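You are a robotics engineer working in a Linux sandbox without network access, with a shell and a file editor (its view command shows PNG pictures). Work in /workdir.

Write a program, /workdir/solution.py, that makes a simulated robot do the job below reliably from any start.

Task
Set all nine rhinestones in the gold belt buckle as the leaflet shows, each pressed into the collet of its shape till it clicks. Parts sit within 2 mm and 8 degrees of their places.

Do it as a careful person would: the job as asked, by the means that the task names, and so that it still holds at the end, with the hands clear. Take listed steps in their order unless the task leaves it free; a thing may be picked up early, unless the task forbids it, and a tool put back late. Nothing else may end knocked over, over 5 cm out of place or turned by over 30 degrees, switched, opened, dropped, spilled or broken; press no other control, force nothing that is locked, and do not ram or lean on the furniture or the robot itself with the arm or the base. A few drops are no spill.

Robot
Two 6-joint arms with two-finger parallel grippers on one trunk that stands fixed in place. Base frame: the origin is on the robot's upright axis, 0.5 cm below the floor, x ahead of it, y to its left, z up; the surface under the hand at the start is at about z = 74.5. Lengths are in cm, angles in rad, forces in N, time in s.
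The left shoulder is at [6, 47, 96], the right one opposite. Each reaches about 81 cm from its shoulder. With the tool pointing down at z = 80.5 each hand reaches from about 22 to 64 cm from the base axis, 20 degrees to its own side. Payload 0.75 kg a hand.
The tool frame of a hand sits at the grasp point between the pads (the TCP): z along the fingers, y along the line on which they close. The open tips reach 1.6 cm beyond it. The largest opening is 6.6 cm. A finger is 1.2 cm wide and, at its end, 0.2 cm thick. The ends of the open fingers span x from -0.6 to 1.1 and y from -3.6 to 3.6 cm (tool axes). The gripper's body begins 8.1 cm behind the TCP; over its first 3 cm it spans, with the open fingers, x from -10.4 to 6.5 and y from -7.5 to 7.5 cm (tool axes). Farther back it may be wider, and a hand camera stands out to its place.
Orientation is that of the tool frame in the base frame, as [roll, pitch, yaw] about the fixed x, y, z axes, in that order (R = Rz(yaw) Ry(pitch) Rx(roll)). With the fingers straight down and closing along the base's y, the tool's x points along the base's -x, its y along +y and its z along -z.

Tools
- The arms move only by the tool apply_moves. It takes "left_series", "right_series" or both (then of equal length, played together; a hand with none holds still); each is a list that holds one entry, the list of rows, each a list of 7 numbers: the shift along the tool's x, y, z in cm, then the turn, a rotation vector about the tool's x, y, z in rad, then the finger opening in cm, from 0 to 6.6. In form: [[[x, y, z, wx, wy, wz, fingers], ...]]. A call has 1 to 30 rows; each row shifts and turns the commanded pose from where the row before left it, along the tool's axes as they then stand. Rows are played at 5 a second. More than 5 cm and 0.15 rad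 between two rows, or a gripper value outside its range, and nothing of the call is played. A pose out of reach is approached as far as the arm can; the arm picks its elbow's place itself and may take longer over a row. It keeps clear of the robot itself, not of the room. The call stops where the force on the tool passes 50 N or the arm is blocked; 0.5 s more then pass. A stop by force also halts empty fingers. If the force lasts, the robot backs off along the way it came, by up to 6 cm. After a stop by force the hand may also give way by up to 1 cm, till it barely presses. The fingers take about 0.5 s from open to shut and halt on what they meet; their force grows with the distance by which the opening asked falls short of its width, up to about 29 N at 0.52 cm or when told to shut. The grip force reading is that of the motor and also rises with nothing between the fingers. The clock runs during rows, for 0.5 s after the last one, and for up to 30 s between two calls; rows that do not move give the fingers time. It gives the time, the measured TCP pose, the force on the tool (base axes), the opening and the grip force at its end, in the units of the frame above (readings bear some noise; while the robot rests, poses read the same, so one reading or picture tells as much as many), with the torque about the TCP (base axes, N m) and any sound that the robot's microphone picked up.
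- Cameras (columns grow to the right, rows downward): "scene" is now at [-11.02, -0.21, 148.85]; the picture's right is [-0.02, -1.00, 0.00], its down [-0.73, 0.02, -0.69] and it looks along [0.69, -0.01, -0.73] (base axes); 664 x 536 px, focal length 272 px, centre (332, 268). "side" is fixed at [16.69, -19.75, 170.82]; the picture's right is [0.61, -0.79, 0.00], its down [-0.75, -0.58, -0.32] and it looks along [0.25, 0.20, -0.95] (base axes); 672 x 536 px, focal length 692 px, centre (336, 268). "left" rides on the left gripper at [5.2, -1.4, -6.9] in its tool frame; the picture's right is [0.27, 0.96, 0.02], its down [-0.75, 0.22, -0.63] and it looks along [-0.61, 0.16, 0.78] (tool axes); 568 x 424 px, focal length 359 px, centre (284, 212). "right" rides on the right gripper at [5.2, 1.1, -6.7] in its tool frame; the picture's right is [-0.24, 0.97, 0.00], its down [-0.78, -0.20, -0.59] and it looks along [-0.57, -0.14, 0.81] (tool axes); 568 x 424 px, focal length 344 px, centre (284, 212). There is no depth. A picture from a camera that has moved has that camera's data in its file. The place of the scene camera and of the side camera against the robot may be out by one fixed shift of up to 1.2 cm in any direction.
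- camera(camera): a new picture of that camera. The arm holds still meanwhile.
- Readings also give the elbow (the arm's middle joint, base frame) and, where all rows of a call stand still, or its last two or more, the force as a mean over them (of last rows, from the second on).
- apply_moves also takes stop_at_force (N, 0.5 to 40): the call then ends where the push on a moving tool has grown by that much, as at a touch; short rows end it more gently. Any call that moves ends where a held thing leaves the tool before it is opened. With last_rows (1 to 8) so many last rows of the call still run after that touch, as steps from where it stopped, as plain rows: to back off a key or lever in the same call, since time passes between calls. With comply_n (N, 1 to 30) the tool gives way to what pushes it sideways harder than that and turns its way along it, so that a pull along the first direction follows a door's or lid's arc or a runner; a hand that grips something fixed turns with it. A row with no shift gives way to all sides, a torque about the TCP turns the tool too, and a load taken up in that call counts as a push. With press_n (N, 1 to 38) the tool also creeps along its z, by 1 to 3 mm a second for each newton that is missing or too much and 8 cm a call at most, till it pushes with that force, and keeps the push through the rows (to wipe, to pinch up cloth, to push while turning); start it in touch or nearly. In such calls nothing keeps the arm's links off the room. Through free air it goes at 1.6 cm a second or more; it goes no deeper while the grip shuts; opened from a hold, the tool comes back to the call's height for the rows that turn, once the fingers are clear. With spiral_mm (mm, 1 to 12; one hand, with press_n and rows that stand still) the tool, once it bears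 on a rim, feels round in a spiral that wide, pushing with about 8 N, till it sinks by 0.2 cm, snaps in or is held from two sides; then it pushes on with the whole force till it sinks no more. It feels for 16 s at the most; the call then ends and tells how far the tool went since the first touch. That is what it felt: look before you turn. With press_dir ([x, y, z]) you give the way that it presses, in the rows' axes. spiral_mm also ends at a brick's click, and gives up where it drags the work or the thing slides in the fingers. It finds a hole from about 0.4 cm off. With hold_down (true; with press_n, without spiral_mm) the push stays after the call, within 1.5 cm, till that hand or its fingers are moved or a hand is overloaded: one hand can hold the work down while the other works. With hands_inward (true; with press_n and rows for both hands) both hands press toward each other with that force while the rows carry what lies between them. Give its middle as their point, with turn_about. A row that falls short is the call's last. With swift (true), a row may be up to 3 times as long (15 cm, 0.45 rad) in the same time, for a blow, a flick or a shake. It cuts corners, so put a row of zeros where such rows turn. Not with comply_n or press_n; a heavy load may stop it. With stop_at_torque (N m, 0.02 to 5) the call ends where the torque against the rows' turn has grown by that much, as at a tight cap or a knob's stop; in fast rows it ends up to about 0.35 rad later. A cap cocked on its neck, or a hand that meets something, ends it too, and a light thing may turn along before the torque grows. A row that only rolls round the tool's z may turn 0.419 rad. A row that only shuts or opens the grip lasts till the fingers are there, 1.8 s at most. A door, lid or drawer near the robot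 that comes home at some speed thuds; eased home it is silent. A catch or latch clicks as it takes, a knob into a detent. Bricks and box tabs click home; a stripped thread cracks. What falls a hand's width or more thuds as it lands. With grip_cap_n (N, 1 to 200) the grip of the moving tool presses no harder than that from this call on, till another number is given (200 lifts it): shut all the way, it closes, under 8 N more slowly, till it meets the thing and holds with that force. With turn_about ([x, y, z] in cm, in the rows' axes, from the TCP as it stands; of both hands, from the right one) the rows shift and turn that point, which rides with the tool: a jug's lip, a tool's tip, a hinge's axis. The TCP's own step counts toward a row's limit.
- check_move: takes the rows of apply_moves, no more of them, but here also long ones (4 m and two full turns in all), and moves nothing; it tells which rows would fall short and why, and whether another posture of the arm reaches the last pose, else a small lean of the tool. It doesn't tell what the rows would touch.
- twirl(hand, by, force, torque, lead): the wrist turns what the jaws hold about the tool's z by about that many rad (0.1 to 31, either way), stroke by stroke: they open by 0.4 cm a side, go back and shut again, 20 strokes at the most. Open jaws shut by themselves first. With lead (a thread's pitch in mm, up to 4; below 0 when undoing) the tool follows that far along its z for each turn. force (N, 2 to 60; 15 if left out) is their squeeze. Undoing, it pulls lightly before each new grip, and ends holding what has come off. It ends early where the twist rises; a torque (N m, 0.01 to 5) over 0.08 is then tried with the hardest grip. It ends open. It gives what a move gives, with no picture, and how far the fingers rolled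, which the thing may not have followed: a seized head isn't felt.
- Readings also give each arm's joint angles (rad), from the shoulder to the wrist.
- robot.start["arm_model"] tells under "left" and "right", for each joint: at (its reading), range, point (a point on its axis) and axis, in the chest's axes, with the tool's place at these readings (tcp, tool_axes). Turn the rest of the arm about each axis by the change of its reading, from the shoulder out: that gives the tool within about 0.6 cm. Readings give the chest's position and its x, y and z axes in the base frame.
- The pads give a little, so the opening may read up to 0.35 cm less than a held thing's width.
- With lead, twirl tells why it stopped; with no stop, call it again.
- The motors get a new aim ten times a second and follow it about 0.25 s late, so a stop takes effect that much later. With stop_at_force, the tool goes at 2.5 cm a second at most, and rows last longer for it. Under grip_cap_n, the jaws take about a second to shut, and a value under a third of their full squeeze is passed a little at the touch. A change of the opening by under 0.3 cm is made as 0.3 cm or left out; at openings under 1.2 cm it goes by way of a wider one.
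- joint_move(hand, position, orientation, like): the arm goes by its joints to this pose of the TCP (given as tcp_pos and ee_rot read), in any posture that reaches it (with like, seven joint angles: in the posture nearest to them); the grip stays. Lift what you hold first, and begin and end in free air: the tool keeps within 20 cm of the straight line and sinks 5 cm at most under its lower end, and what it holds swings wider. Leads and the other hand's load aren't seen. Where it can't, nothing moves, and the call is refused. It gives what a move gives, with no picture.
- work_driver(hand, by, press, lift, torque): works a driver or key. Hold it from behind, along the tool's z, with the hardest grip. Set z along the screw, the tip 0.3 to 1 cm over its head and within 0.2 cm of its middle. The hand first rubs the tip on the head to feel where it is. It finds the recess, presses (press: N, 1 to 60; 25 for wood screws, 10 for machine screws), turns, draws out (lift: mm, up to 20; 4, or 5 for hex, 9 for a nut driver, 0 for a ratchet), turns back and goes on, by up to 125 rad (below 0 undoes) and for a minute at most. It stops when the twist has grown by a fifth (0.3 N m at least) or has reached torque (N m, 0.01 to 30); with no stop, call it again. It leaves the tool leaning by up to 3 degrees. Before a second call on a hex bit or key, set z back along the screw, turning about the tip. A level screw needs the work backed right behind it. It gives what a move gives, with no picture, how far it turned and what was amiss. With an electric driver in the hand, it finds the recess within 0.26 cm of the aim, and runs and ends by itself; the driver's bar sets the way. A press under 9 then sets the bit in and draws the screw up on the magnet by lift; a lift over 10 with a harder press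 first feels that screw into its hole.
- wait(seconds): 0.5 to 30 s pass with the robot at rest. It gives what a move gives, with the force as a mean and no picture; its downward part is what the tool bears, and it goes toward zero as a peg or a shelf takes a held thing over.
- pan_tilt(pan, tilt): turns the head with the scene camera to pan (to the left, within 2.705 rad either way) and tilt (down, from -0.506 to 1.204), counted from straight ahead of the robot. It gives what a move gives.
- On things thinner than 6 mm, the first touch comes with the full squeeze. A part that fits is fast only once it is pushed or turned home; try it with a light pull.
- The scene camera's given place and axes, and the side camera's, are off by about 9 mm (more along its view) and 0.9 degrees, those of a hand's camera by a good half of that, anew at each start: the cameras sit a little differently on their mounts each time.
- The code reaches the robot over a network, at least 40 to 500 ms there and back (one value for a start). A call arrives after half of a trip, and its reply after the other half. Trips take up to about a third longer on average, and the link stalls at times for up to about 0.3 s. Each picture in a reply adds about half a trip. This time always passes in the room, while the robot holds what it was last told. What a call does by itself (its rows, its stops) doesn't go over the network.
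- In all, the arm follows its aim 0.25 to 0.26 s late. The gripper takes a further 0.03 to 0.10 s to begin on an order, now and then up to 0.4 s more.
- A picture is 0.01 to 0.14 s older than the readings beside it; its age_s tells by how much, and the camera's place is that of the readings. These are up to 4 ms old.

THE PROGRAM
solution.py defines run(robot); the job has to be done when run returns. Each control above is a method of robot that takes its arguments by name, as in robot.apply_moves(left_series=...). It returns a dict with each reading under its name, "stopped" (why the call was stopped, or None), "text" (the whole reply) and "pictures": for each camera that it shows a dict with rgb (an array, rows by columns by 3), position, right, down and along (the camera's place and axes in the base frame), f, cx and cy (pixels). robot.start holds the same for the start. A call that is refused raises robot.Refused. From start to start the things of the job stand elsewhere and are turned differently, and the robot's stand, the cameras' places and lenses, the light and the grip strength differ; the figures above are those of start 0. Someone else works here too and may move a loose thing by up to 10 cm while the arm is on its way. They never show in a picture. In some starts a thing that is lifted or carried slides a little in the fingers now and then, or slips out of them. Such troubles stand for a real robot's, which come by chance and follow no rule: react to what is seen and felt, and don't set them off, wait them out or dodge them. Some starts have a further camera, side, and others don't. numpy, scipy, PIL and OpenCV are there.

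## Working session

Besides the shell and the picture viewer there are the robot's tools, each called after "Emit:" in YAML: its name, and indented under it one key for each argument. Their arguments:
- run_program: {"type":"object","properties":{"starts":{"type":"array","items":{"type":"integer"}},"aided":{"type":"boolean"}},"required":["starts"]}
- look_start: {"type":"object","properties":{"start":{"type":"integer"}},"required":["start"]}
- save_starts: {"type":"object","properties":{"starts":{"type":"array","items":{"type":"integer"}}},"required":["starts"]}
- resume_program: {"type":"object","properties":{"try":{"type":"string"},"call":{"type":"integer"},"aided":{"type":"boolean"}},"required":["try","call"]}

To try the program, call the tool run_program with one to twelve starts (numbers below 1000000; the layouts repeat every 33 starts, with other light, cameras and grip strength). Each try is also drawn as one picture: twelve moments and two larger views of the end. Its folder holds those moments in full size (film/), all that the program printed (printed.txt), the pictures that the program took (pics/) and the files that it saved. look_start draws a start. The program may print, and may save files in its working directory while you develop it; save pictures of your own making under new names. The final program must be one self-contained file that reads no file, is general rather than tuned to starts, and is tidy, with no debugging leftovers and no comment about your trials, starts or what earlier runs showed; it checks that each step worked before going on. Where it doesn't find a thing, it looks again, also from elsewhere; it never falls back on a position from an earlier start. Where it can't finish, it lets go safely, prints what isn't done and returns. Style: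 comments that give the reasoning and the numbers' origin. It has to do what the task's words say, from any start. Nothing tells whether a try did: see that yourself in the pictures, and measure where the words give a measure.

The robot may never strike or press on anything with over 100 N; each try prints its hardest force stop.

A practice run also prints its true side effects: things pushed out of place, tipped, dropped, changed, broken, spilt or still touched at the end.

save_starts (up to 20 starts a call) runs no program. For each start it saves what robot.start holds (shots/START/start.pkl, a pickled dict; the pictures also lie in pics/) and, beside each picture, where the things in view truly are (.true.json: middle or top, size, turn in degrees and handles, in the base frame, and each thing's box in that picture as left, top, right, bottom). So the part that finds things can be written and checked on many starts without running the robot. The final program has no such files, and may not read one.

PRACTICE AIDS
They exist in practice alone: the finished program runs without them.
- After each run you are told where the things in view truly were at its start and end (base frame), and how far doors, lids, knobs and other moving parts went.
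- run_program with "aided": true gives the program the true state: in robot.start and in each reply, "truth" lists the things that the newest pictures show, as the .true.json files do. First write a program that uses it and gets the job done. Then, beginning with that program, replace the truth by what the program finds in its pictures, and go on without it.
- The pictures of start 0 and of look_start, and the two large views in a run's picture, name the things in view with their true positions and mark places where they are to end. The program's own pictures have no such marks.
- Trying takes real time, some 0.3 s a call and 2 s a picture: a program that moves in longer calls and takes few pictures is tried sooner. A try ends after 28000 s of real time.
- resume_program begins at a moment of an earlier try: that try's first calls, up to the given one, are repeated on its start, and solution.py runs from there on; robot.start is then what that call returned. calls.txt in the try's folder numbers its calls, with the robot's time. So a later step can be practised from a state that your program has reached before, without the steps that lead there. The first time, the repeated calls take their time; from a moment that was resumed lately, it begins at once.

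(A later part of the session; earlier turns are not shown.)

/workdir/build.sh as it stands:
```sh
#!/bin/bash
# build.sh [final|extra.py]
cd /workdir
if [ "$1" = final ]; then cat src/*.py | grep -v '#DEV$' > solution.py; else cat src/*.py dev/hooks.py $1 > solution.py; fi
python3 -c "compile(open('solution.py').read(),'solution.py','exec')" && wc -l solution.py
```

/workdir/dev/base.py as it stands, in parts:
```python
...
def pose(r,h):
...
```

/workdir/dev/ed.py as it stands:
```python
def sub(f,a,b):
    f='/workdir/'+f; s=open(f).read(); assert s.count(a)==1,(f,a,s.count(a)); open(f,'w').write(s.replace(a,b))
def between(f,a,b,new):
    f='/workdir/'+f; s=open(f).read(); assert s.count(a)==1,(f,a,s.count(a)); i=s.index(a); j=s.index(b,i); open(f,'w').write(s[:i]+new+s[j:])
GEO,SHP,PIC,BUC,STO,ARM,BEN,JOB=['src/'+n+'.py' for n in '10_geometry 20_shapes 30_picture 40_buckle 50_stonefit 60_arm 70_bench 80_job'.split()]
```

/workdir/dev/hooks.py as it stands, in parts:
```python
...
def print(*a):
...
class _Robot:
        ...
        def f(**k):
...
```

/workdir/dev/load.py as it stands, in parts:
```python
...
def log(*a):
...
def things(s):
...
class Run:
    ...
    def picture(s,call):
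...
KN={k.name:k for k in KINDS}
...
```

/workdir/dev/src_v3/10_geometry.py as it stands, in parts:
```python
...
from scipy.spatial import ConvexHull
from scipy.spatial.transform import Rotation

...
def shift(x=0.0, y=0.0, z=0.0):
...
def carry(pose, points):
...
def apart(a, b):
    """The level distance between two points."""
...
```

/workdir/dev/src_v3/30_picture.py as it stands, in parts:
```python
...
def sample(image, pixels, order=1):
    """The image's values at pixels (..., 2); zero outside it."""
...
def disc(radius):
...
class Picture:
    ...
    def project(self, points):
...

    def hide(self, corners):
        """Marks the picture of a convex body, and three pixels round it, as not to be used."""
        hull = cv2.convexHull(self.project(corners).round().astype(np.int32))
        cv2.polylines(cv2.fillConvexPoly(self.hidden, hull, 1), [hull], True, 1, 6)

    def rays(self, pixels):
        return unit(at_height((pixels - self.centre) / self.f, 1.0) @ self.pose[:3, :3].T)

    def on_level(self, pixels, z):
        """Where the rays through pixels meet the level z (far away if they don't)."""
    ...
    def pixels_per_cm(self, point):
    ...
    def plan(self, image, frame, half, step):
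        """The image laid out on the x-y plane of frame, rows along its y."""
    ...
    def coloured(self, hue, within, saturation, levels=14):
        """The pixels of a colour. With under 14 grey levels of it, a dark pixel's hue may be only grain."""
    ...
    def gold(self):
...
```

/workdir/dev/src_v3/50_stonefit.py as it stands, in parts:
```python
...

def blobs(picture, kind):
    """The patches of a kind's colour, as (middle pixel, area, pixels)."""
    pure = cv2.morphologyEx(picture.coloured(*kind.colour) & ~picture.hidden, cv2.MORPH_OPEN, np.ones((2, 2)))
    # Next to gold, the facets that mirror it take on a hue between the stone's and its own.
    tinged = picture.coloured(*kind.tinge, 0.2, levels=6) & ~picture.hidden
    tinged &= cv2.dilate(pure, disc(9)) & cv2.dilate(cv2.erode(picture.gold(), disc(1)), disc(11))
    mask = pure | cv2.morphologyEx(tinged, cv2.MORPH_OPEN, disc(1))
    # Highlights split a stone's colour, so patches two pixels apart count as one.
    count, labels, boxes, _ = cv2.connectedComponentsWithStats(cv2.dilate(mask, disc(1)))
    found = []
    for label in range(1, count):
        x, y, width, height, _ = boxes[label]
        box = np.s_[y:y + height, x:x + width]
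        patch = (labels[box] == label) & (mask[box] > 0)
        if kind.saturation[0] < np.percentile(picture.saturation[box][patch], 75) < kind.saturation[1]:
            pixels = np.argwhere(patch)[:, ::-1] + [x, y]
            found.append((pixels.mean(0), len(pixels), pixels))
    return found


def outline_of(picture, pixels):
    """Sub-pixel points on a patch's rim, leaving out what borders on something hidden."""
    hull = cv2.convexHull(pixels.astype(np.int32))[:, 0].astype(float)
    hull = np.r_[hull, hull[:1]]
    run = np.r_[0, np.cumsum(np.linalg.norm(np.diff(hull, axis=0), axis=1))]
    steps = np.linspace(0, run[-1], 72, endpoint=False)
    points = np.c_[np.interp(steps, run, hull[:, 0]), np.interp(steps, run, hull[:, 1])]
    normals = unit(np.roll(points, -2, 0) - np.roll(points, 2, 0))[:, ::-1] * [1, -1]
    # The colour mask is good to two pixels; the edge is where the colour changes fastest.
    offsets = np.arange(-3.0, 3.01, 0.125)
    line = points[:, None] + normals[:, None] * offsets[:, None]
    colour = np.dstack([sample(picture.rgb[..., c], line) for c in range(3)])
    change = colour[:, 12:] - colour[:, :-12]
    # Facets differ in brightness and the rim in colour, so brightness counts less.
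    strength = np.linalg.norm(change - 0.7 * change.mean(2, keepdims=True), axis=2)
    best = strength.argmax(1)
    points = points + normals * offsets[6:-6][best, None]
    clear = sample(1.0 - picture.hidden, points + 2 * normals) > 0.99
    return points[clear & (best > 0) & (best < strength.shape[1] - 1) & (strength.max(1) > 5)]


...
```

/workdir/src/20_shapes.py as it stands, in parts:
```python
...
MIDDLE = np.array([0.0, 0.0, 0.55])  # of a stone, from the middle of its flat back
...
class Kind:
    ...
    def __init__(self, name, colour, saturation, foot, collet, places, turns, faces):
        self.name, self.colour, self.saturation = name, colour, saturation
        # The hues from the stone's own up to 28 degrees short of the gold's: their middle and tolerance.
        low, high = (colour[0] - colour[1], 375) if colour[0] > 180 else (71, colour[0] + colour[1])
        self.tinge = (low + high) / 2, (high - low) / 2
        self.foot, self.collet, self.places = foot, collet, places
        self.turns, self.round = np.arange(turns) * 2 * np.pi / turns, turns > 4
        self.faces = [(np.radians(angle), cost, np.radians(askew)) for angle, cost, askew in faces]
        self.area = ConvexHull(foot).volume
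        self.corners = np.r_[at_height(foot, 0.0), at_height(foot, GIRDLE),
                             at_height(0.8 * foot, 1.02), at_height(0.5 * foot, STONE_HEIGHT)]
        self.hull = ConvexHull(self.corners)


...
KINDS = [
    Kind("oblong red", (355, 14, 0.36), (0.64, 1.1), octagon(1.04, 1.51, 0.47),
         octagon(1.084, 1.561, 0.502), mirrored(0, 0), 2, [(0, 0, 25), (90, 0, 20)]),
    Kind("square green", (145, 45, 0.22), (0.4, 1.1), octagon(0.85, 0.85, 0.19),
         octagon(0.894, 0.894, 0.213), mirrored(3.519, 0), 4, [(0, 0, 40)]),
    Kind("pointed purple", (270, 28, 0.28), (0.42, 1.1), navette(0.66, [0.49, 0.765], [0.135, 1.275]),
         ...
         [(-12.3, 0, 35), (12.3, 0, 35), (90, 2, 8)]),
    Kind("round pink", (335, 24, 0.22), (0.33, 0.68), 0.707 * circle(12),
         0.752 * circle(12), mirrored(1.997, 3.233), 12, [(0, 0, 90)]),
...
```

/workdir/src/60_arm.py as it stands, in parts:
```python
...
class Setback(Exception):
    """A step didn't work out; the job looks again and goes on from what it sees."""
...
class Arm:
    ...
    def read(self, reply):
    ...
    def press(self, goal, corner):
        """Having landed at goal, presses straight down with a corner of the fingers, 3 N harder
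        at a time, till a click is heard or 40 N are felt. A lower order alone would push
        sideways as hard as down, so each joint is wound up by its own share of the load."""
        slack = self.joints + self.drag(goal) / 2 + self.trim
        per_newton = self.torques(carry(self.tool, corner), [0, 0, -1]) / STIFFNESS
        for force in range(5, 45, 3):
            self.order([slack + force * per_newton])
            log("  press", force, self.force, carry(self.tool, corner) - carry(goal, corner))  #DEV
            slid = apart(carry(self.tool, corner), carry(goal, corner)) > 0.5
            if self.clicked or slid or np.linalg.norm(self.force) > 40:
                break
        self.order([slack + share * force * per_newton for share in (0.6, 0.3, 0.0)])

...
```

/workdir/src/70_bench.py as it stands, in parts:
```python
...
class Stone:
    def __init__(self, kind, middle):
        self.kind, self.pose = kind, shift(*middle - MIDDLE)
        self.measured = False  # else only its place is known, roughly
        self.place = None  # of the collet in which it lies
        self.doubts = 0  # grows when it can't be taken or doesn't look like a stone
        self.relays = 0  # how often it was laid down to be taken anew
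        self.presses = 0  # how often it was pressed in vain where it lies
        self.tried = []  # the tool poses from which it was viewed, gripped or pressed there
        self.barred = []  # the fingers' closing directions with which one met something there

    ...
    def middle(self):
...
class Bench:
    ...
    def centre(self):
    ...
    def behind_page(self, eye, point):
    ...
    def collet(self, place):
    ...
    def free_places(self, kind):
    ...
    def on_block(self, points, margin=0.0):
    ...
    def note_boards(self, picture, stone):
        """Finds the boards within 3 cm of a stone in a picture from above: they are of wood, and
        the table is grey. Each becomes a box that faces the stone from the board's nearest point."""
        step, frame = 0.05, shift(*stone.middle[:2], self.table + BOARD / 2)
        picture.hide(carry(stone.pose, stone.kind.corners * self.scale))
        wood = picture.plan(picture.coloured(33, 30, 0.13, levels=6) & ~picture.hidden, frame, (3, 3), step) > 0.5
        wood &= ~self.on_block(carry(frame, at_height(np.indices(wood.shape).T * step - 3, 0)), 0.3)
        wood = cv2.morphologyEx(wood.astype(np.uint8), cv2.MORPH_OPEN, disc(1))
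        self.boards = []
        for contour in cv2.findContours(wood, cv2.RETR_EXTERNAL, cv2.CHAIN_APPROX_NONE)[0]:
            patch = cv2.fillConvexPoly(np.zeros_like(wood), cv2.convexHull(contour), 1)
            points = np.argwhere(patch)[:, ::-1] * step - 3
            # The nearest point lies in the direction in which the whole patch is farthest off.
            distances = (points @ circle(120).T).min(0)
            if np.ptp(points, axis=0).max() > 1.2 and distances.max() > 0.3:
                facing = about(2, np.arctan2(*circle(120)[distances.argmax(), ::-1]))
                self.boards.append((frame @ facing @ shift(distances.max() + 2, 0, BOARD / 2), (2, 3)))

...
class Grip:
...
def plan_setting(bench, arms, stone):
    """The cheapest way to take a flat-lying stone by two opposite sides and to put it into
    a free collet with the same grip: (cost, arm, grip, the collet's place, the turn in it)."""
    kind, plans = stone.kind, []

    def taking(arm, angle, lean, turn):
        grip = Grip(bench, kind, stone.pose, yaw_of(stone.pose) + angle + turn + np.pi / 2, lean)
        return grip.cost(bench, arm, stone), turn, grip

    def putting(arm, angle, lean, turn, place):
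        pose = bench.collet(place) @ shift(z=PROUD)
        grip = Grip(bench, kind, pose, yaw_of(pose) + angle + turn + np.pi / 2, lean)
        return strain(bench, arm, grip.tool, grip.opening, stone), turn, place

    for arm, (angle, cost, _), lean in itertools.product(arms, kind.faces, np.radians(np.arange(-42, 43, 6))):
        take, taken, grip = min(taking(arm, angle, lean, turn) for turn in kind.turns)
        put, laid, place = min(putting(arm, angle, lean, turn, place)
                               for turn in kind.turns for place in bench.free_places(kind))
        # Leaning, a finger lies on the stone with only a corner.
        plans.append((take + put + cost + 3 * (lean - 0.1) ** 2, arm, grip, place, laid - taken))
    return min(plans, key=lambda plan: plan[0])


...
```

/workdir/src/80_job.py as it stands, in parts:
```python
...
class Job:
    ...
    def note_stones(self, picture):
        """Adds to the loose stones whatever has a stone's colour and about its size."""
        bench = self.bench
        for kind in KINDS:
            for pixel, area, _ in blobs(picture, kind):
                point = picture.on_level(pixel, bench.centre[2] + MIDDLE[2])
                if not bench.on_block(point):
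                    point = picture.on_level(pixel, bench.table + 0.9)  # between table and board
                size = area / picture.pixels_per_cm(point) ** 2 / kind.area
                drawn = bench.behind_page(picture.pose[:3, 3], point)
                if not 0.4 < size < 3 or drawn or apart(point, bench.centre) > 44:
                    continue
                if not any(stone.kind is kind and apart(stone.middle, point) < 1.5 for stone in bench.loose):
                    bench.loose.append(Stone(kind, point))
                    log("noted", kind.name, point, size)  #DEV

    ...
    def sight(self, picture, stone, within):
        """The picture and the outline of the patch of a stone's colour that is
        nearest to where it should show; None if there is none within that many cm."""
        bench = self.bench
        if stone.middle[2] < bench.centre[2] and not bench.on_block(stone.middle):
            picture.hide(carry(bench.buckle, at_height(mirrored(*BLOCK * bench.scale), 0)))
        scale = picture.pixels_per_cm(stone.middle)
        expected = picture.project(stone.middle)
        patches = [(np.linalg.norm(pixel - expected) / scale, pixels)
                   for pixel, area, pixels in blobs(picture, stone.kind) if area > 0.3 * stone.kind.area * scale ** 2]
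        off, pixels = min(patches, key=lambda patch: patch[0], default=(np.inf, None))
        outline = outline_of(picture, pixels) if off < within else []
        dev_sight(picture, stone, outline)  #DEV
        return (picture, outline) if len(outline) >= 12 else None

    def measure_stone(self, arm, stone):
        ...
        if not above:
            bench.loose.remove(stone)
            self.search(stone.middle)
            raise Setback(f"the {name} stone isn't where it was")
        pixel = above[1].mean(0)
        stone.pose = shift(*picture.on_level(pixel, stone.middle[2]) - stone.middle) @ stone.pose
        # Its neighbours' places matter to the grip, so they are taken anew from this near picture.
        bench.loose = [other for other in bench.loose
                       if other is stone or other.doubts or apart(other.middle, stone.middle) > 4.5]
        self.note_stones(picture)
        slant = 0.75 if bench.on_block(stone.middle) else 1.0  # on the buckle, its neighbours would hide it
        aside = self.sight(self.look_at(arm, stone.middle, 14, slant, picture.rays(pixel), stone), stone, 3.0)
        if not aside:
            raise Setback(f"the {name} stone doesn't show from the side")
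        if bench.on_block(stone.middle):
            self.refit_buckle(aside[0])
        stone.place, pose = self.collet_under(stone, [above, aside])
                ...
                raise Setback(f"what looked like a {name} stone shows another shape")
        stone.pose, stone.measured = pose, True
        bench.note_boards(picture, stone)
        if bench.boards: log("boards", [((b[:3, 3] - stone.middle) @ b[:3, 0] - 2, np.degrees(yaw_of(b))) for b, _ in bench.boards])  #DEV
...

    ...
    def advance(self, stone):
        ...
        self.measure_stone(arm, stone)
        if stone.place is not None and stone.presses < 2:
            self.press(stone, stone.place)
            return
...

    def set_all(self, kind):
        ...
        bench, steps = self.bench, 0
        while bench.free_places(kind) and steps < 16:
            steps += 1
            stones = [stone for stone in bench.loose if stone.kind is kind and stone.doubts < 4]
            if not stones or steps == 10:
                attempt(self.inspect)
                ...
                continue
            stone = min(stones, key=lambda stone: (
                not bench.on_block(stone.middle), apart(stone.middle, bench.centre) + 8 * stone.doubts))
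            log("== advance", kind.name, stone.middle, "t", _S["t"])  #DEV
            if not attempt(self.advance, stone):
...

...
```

```bash
cd /workdir && python3 - <<'E'
exec(open('dev/ed.py').read())
sub(SHP,"        self.hull = ConvexHull(self.corners)\n","        self.hull, self.span = ConvexHull(self.corners), pdist(self.corners).max()\n")
sub(GEO,"from scipy.spatial.transform","from scipy.spatial.distance import pdist\nfrom scipy.spatial.transform")
sub(SHP,"(335, 24, 0.22), (0.33, 0.68)","(335, 24, 0.22), (0.36, 0.68)")
between(STO,"def blobs(","def outline_of",'''def patches(mask):
    """The pixels of each patch of a mask. Highlights split a stone's colour, so two pixels' gaps are bridged."""
    count, labels, boxes, _ = cv2.connectedComponentsWithStats(cv2.dilate(mask, disc(1)))
    for label in range(1, count):
        x, y, width, height, area = boxes[label]
        if area > 60:
            box = np.s_[y:y + height, x:x + width]
            yield (np.argwhere((labels[box] == label) & (mask[box] > 0))[:, ::-1] + [x, y]).astype(np.int32)


def blobs(picture, kind, level):
    """The pixels of each patch of a kind's colour that is no larger than such a stone at about that level.
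    A larger one may be a stone run together with reddish wood; it is parted by stricter bounds on the colour."""
    hue, within, least = kind.colour
    # Next to gold, the facets that mirror it take on a hue between the stone's and its own.
    tinged = picture.coloured(*kind.tinge, 0.2, levels=6) & cv2.dilate(cv2.erode(picture.gold(), disc(1)), disc(11))
    unparted, found = 1 - picture.hidden, []
    for strictness in (0.0, 0.06, 0.12, 0.18):
        mask = picture.coloured(hue, within * (1 - 2 * strictness), least + strictness) & unparted
        mask = cv2.morphologyEx(mask, cv2.MORPH_OPEN, np.ones((2, 2)))
        if not strictness:
            mask |= cv2.morphologyEx(tinged & unparted & cv2.dilate(mask, disc(9)), cv2.MORPH_OPEN, disc(1))
        unparted = np.zeros_like(mask)
        for pixels in patches(mask):
            distance = np.linalg.norm(picture.on_level(pixels.mean(0), level) - picture.pose[:3, 3])
            if pdist(picture.rays(cv2.convexHull(pixels)[:, 0])).max() * distance > 1.25 * kind.span:
                unparted[pixels[:, 1], pixels[:, 0]] = 1
            elif kind.saturation[0] < np.percentile(sample(picture.saturation, pixels, 0), 75) < kind.saturation[1]:
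                found.append(pixels)
    return found


''')
sub(STO,"cv2.convexHull(pixels.astype(np.int32))[:, 0].astype(float)","cv2.convexHull(pixels)[:, 0].astype(float)")
between(PIC,"    def hide(","    def rays(",'''    def hide(self, corners):
        self.hide_patch(self.project(corners).round().astype(np.int32))

    def hide_patch(self, pixels):
        """Marks the hull of some pixels, and three pixels round it, as not to be used."""
        hull = cv2.convexHull(pixels)
        cv2.polylines(cv2.fillConvexPoly(self.hidden, hull, 1), [hull], True, 1, 6)

''')
sub(BEN,"""        wood = picture.plan(picture.coloured(33, 30, 0.13, levels=6)""","""        for pixels in [pixels for kind in KINDS for pixels in blobs(picture, kind, stone.middle[2])]:
            picture.hide_patch(pixels)
        wood = picture.plan(picture.coloured(26, 37, 0.12, levels=6)""")
between(JOB,"            for pixel, area, _ in blobs","                if not any(stone.kind is kind",'''            for pixels in blobs(picture, kind, bench.centre[2]):
                point = picture.on_level(pixels.mean(0), bench.centre[2] + MIDDLE[2])
                if not bench.on_block(point):
                    point = picture.on_level(pixels.mean(0), bench.table + 0.9)  # between table and board
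                size = len(pixels) / picture.pixels_per_cm(point) ** 2 / kind.area
                solid = len(pixels) > 0.7 * cv2.contourArea(cv2.convexHull(pixels))
                drawn = bench.behind_page(picture.pose[:3, 3], point)
                if size < 0.45 or not solid or drawn or apart(point, bench.centre) > 46:
                    continue
''')
between(JOB,"        patches = [(np.linalg.norm(pixel - expected)","        outline = outline_of",'''        found = [(np.linalg.norm(pixels.mean(0) - expected) / scale, pixels)
                 for pixels in blobs(picture, stone.kind, stone.middle[2])
                 if len(pixels) > 0.3 * stone.kind.area * scale ** 2]
        off, pixels = min(found, key=lambda patch: patch[0], default=(np.inf, None))
''')
sub(BEN,"""        self.measured = False  # else only its place is known, roughly
""","""        self.genuine = False  # it has shown a stone's shape, not just its colour
        self.measured = False  # else only its place is known, roughly
""")
sub(JOB,"""        stone.pose, stone.measured = pose, True
        bench.note_boards""","""        stone.pose, stone.measured, stone.genuine = pose, True, True
        bench.note_boards""")
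sub(BEN,"""    kind, plans = stone.kind, []
""","""    kind, plans = stone.kind, []
    others = [other.middle for other in bench.loose if other.genuine and other is not stone]
    places = [place for place in bench.free_places(kind)
              if all(apart(other, bench.collet(place)[:3, 3]) > 1.8 for other in others)]
    if not places:
        raise Setback(f"something lies on the {kind.name} stone's collet")
""")
sub(BEN,"""        put, laid, place = min(putting(arm, angle, lean, turn, place)
                               for turn in kind.turns for place in bench.free_places(kind))
""","""        put, laid, place = min(putting(arm, angle, lean, turn, place) for turn in kind.turns for place in places)
""")
sub(JOB,"steps < 16:","steps < 24:")
sub(JOB,"if not stones or steps == 10:","if not stones or steps % 9 == 0:")
sub(JOB,"""            stone = min(stones, key=lambda stone: (
                not bench.on_block(stone.middle), apart(stone.middle, bench.centre) + 8 * stone.doubts))
""","""            begun = [stone for stone in stones if stone.genuine and bench.on_block(stone.middle)]
            stone = min(begun or stones, key=lambda stone: apart(stone.middle, bench.centre) + 8 * stone.doubts)
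""")
sub(JOB,"if other is stone or other.doubts or apart","if other is stone or other.doubts or apart") 
E
cat > dev/t23.py <<'E'
# false and missed notes in all pictures of runs, judged by the truth
exec(open('dev/load.py').read())
import re
for name in sys.argv[1:]:
    R=Run(name); job=Job.__new__(Job); b=job.bench=Bench(R.buckle,shift(*R.buckle[:3,3])@R.leaflet); b.scale=R.scale
    th=things(int(name.split('start')[1])%33); txt=open(R.dir+'/log.txt').read()
    first=int(re.findall(r'\[(\d+)\] arm ',txt)[-1]); adv=int(re.findall(r'\[(\d+)\] == adv',txt)[0]); tops={f['sights'][0][0] for f in R.fits if f['tag'] in('measure','seated')}
    clicks=[(int(a),k,eval(p)) for a,k,p in re.findall(r'\[(\d+)\] CLICK (.*) (\(.*\))',txt)]
    st=[t for t in th if 'rhinestone' in t['name']]; hits=[0]*len(st); false=[]
    for c in sorted(R.ph):
        if not(first<c<=adv or c in tops): continue
        P=R.picture(c); b.loose=[]
        for a,k,p in clicks:
            if a<c: P.hide(carry(b.collet(p),1.05*b.scale*KN[k].corners))
        job.note_stones(P)
        for S in b.loose:
            if c<=adv:
                for i,t in enumerate(st): hits[i]+=int(S.kind.name in t['name'] and apart(t['centre'],S.middle)<2)
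            if not any(S.kind.name in t['name'] and apart(t['centre'],S.middle)<3.5 for t in st+(R.ph[c]['stones'] or [])) and not any('bead' in t['name'] and apart(t['centre'],S.middle)<9 for t in th): false.append((c,S.kind.name[-4:],*(S.middle-b.centre)[:2].round().tolist()))
    print(name,hits,len(false),false[:5],flush=True)
E
(python3 dev/t23.py 020_start17 018_start4 020_start36 020_start1 020_start2 020_start5 020_start12 020_start18 020_start19 > /tmp/f1 2>&1 & python3 dev/t23.py 018_start3 018_start7 018_start10 020_start11 018_start13 018_start14 018_start15 018_start16 020_start41 > /tmp/f2 2>&1; wait; cat /tmp/f1 /tmp/f2)
```

```text
020_start17 [4, 4, 3, 4, 3, 3, 5, 5, 4] 0 []
018_start4 [7, 2, 6, 4, 4, 3, 6, 3, 4] 0 []
020_start36 [6, 5, 2, 4, 8, 3, 6, 4, 3] 1 [(67, 'pink', -11.0, 9.0)]
020_start1 [5, 2, 3, 5, 3, 3, 5, 6, 4] 6 [(80, ' red', 9.0, -39.0), (80, 'pink', -0.0, -39.0), (82, ' red', 10.0, -39.0), (82, 'pink', 0.0, -39.0), (84, 'pink', 1.0, -39.0)]
020_start2 [4, 3, 5, 3, 3, 4, 3, 4, 2] 0 []
020_start5 [5, 4, 3, 2, 4, 3, 3, 2, 2] 0 []
020_start12 [5, 2, 1, 5, 4, 4, 7, 5, 5] 1 [(76, 'pink', -2.0, 18.0)]
020_start18 [4, 2, 3, 4, 2, 3, 3, 4, 4] 1 [(59, 'pink', 2.0, -42.0)]
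020_start19 [4, 4, 4, 4, 4, 3, 5, 2, 1] 0 []
018_start3 [5, 5, 5, 4, 3, 5, 4, 3, 4] 0 []
018_start7 [3, 7, 5, 4, 5, 4, 6, 3, 3] 0 []
018_start10 [6, 3, 2, 4, 6, 5, 4, 3, 4] 1 [(63, 'pink', -6.0, -42.0)]
020_start11 [6, 3, 6, 6, 3, 4, 7, 2, 4] 0 []
018_start13 [1, 5, 4, 0, 5, 3, 6, 7, 3] 4 [(62, 'pink', 6.0, 21.0), (77, ' red', 12.0, -34.0), (79, 'pink', 8.0, -42.0), (81, 'pink', 8.0, -42.0)]
018_start14 [6, 4, 5, 3, 5, 4, 4, 3, 4] 0 []
018_start15 [2, 3, 3, 2, 2, 2, 4, 4, 5] 2 [(421, 'pink', 3.0, -2.0), (487, 'pink', 3.0, 2.0)]
018_start16 [4, 6, 4, 3, 3, 3, 3, 5, 3] 1 [(75, 'pink', -13.0, 0.0)]
020_start41 [5, 4, 3, 5, 3, 3, 5, 3, 2] 0 []
```

```bash
cd /workdir && grep -E "noted pointed|Left out|== advance pointed" runs/018_start13/log.txt | cut -c1-100; python3 - <<'E'
exec(open('dev/load.py').read())
R=Run('018_start13'); job=Job.__new__(Job); b=job.bench=Bench(R.buckle,shift(*R.buckle[:3,3])@R.leaflet); b.scale=R.scale
p=np.array([67.2,-18.7,73.8]); k=KN['pointed purple']
for c in sorted(R.ph):
    if 55<c<90:
        P=R.picture(c); u=P.project(p)
        if 0<u[0]<568 and 0<u[1]<424: print(c,u.round(),round(P.pixels_per_cm(p),1),'hid',P.hidden[int(u[1]),int(u[0])],b.behind_page(P.pose[:3,3],p),[(x.mean(0).round(),len(x)) for x in blobs(P,k,b.centre[2]) if np.linalg.norm(x.mean(0)-u)<30])
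E
awk '/didn.t click/{n++} n<2' runs/020_start41/log.txt | tail -42 | grep -E "seated|in collet|landed|TRUE|touch|press 3[25]|press 5|refit" | cut -c1-150
```

```text
[60] noted pointed purple [29.336  6.119 74.071] 0.659
[62] PRINT Left out a view: there is no view of the place
[75] noted pointed purple [30.182  4.707 74.071] 0.745
[229] == advance pointed purple [30.182  4.707 74.071] t 522.3
[250] == advance pointed purple [42.658 10.325 76.688] t 567.8
[277] PRINT Left out a view: there is no view of the place
[289] noted pointed purple [ 66.44  -18.393  74.071] 1.611
[297] == advance pointed purple [ 66.44  -18.393  74.071] t 652.5
[321] == advance pointed purple [46.187 -2.602 76.682] t 713.5
58 [518. 319.] 10.2 hid 1 False []
75 [498. 375.] 11.0 hid 0 False []
77 [451. 276.] 11.3 hid 1 False []
79 [428. 118.] 12.0 hid 1 False []
81 [548. 268.] 11.7 hid 1 False []
[341]   refit [ 0.021 -0.045  0.023  0.     0.005 -0.006]
[345]   touch [ 0.003 -0.069  0.118] 1.59
[345] landed [ 0.003 -0.069  0.118] [-4.97 -6.79  1.59]
[346]   TRUE [ 0.05 -0.04  0.42] yaw 0.1 tilt 1 [77.6, 78.8]
[352]   refit [-0.014 -0.024  0.019 -0.002  0.001 -0.001]
[352] seated square green [48.22 -1.22 78.16] tilt 0.0 misfit 1.052 | err [ 0.02 -0.02  0.16] 0.6 true tilt 16
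[352] in collet 0.183 0.074 0.182 -0.039 1.052
[356]   refit [-0.025  0.004  0.014  0.     0.001  0.003]
[363]   touch [0.09  0.057 0.13 ] 2.32
[364]   press 5 [-2.18 -2.45  4.87] [0.093 0.051 0.122]
[373]   press 32 [ 3.64  3.52 38.14] [0.102 0.076 0.052]
[374]   press 35 [ 5.4   6.39 37.46] [0.092 0.076 0.052]
[378]   TRUE [-0.03 -0.08  0.12] yaw 0.1 tilt 0 [77.3, 78.5]
```

```bash
cd /workdir && awk -F'[][]' '$2>=379 && $2<=490' runs/020_start41/log.txt | grep -E "seated|in collet|landed|TRUE|touch|press (2[069]|3.|4.|5) |gripped|CLICK|PRINT|pressing" | cut -c1-140; for d in runs/018_* runs/020_*; do echo -n "${d#*start}: "; grep -B1 -A1 "heard: s" $d/log.txt | grep -A1 heard | grep " press " | sed 's/.*press [0-9]* \[\([^]]*\)\].*/\1/' | awk '{printf "%d ", $3}'; echo -n "| "; done
```

```text
[382] seated square green [48.12 -1.21 77.92] tilt 0.0 misfit 0.76 | err [ 0.02 -0.11  0.02] 0.1 true tilt 0
[382] in collet 0.035 0.064 -0.061 -0.003 0.76
[382] pressing right 0.26 14.324
[393]   touch [-0.013  0.075  0.107] 0.78
[394]   press 5 [1.92 1.82 6.65] [0.021 0.102 0.056]
[397] CLICK square green (-3.519, 0)
[399]   TRUE [0.07 0.07 0.02] yaw -0.3 tilt 0 [77.2, 78.4]
[411] gripped 1.2 1.278 0.939 [ 0.052 -0.134  0.058] [-2.9  -4.59  1.12] [ 1.002  0.86   1.212 -0.024  1.055  0.76 ]
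[423]   touch [ 0.049  0.046 -0.03 ] 0.55
[423] landed [ 0.049  0.046 -0.03 ] [-5.13 -4.55  0.55]
[424]   TRUE [0.23 0.05 0.22] yaw -1.4 tilt 1 [77.4, 78.6]
[430] seated pointed purple [ 49.08 -11.09  77.98] tilt 0.0 misfit 0.793 | err [-0.12 -0.09  0.08] -1.1 true tilt 0
[430] in collet -0.042 0.02 0.004 0.02 0.793
[430] pressing right 0.188 14.324
[438]   touch [ 0.052 -0.053  0.016] 0.83
[439]   press 5 [0.84 0.35 3.49] [ 0.083 -0.021  0.005]
[444]   press 20 [ 3.57  2.55 21.79] [ 0.041 -0.014 -0.165]
[445] CLICK pointed purple (6.5625, 0)
[447]   TRUE [ 0.03 -0.    0.02] yaw 0.4 tilt 0 [77.2, 78.4]
[466] gripped 1.2 1.278 0.939 [-0.05  -0.076  0.001] [-3.49  5.68  1.27] [-1.013  1.01   0.924 -0.169  1.429 -0.308]
[478]   touch [-0.024 -0.16   0.211] 2.62
[482]   touch [ 0.092 -0.084  0.184] 2.81
[482] landed [ 0.092 -0.084  0.184] [-5.57  5.77  2.81]
[483]   TRUE [ 0.04 -0.1   0.42] yaw -1.2 tilt 1 [77.5, 78.8]
[489] seated pointed purple [47.93  1.96 77.96] tilt 0.0 misfit 0.954 | err [-0.07 -0.04  0.06] -3.8 true tilt 0
[489] in collet 0.017 -0.002 -0.018 -0.08 0.954
[489] pressing left 0.188 14.324
0: 11 11 7 14 10 6 8 10 10 | 10: 23 21 25 21 28 34 28 37 | 11: 14 25 24 13 29 28 13 35 | 13: 26 26 20 25 20 15 16 31 23 | 14: 13 10 11 19 15 23 7 11 7 | 15: 14 7 10 31 15 8 22 12 12 | 16: 23 16 14 13 27 11 28 12 10 | 3: 20 23 25 17 13 11 28 21 11 | 4: 25 24 23 23 23 35 40 29 29 | 7: 23 23 21 22 36 22 38 23 22 | 1: 11 14 6 4 10 10 9 7 16 | 11: 15 22 26 15 25 19 13 39 19 | 12: 5 6 5 7 7 12 6 5 4 | 17: 25 24 22 25 30 25 | 18: 19 27 17 24 21 30 23 23 18 | 19: 9 16 9 16 12 15 7 14 30 | 2: 9 6 8 21 10 13 12 8 15 | 36: 4 7 12 9 5 4 4 | 41: 18 16 11 21 19 13 16 11 21 | 5: 24 16 24 25 28 23 41 23 26 | 
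```

```bash
cd /workdir && python3 - <<'E'
exec(open('dev/ed.py').read())
sub(ARM,"""with a corner of the fingers, 3 N harder
        at a time, till a click is heard or 40 N are felt. A lower order alone would push
        sideways as hard as down, so each joint is wound up by its own share of the load.""","""with a corner of the fingers, a little harder at
        a time, till a click is heard or the arm's 50 N stop is near. A lower order alone would push
        sideways as hard as down, so each joint is wound up by its own share of the load.""")
sub(ARM,"for force in range(5, 45, 3):","for force in [*range(5, 32, 3), *range(32, 50, 2)]:")
sub(ARM,"np.linalg.norm(self.force) > 40","np.linalg.norm(self.force) > 43")
sub(JOB,"stone.presses < 2","stone.presses < 3")
E
./build.sh
```

```text
1707 solution.py
```

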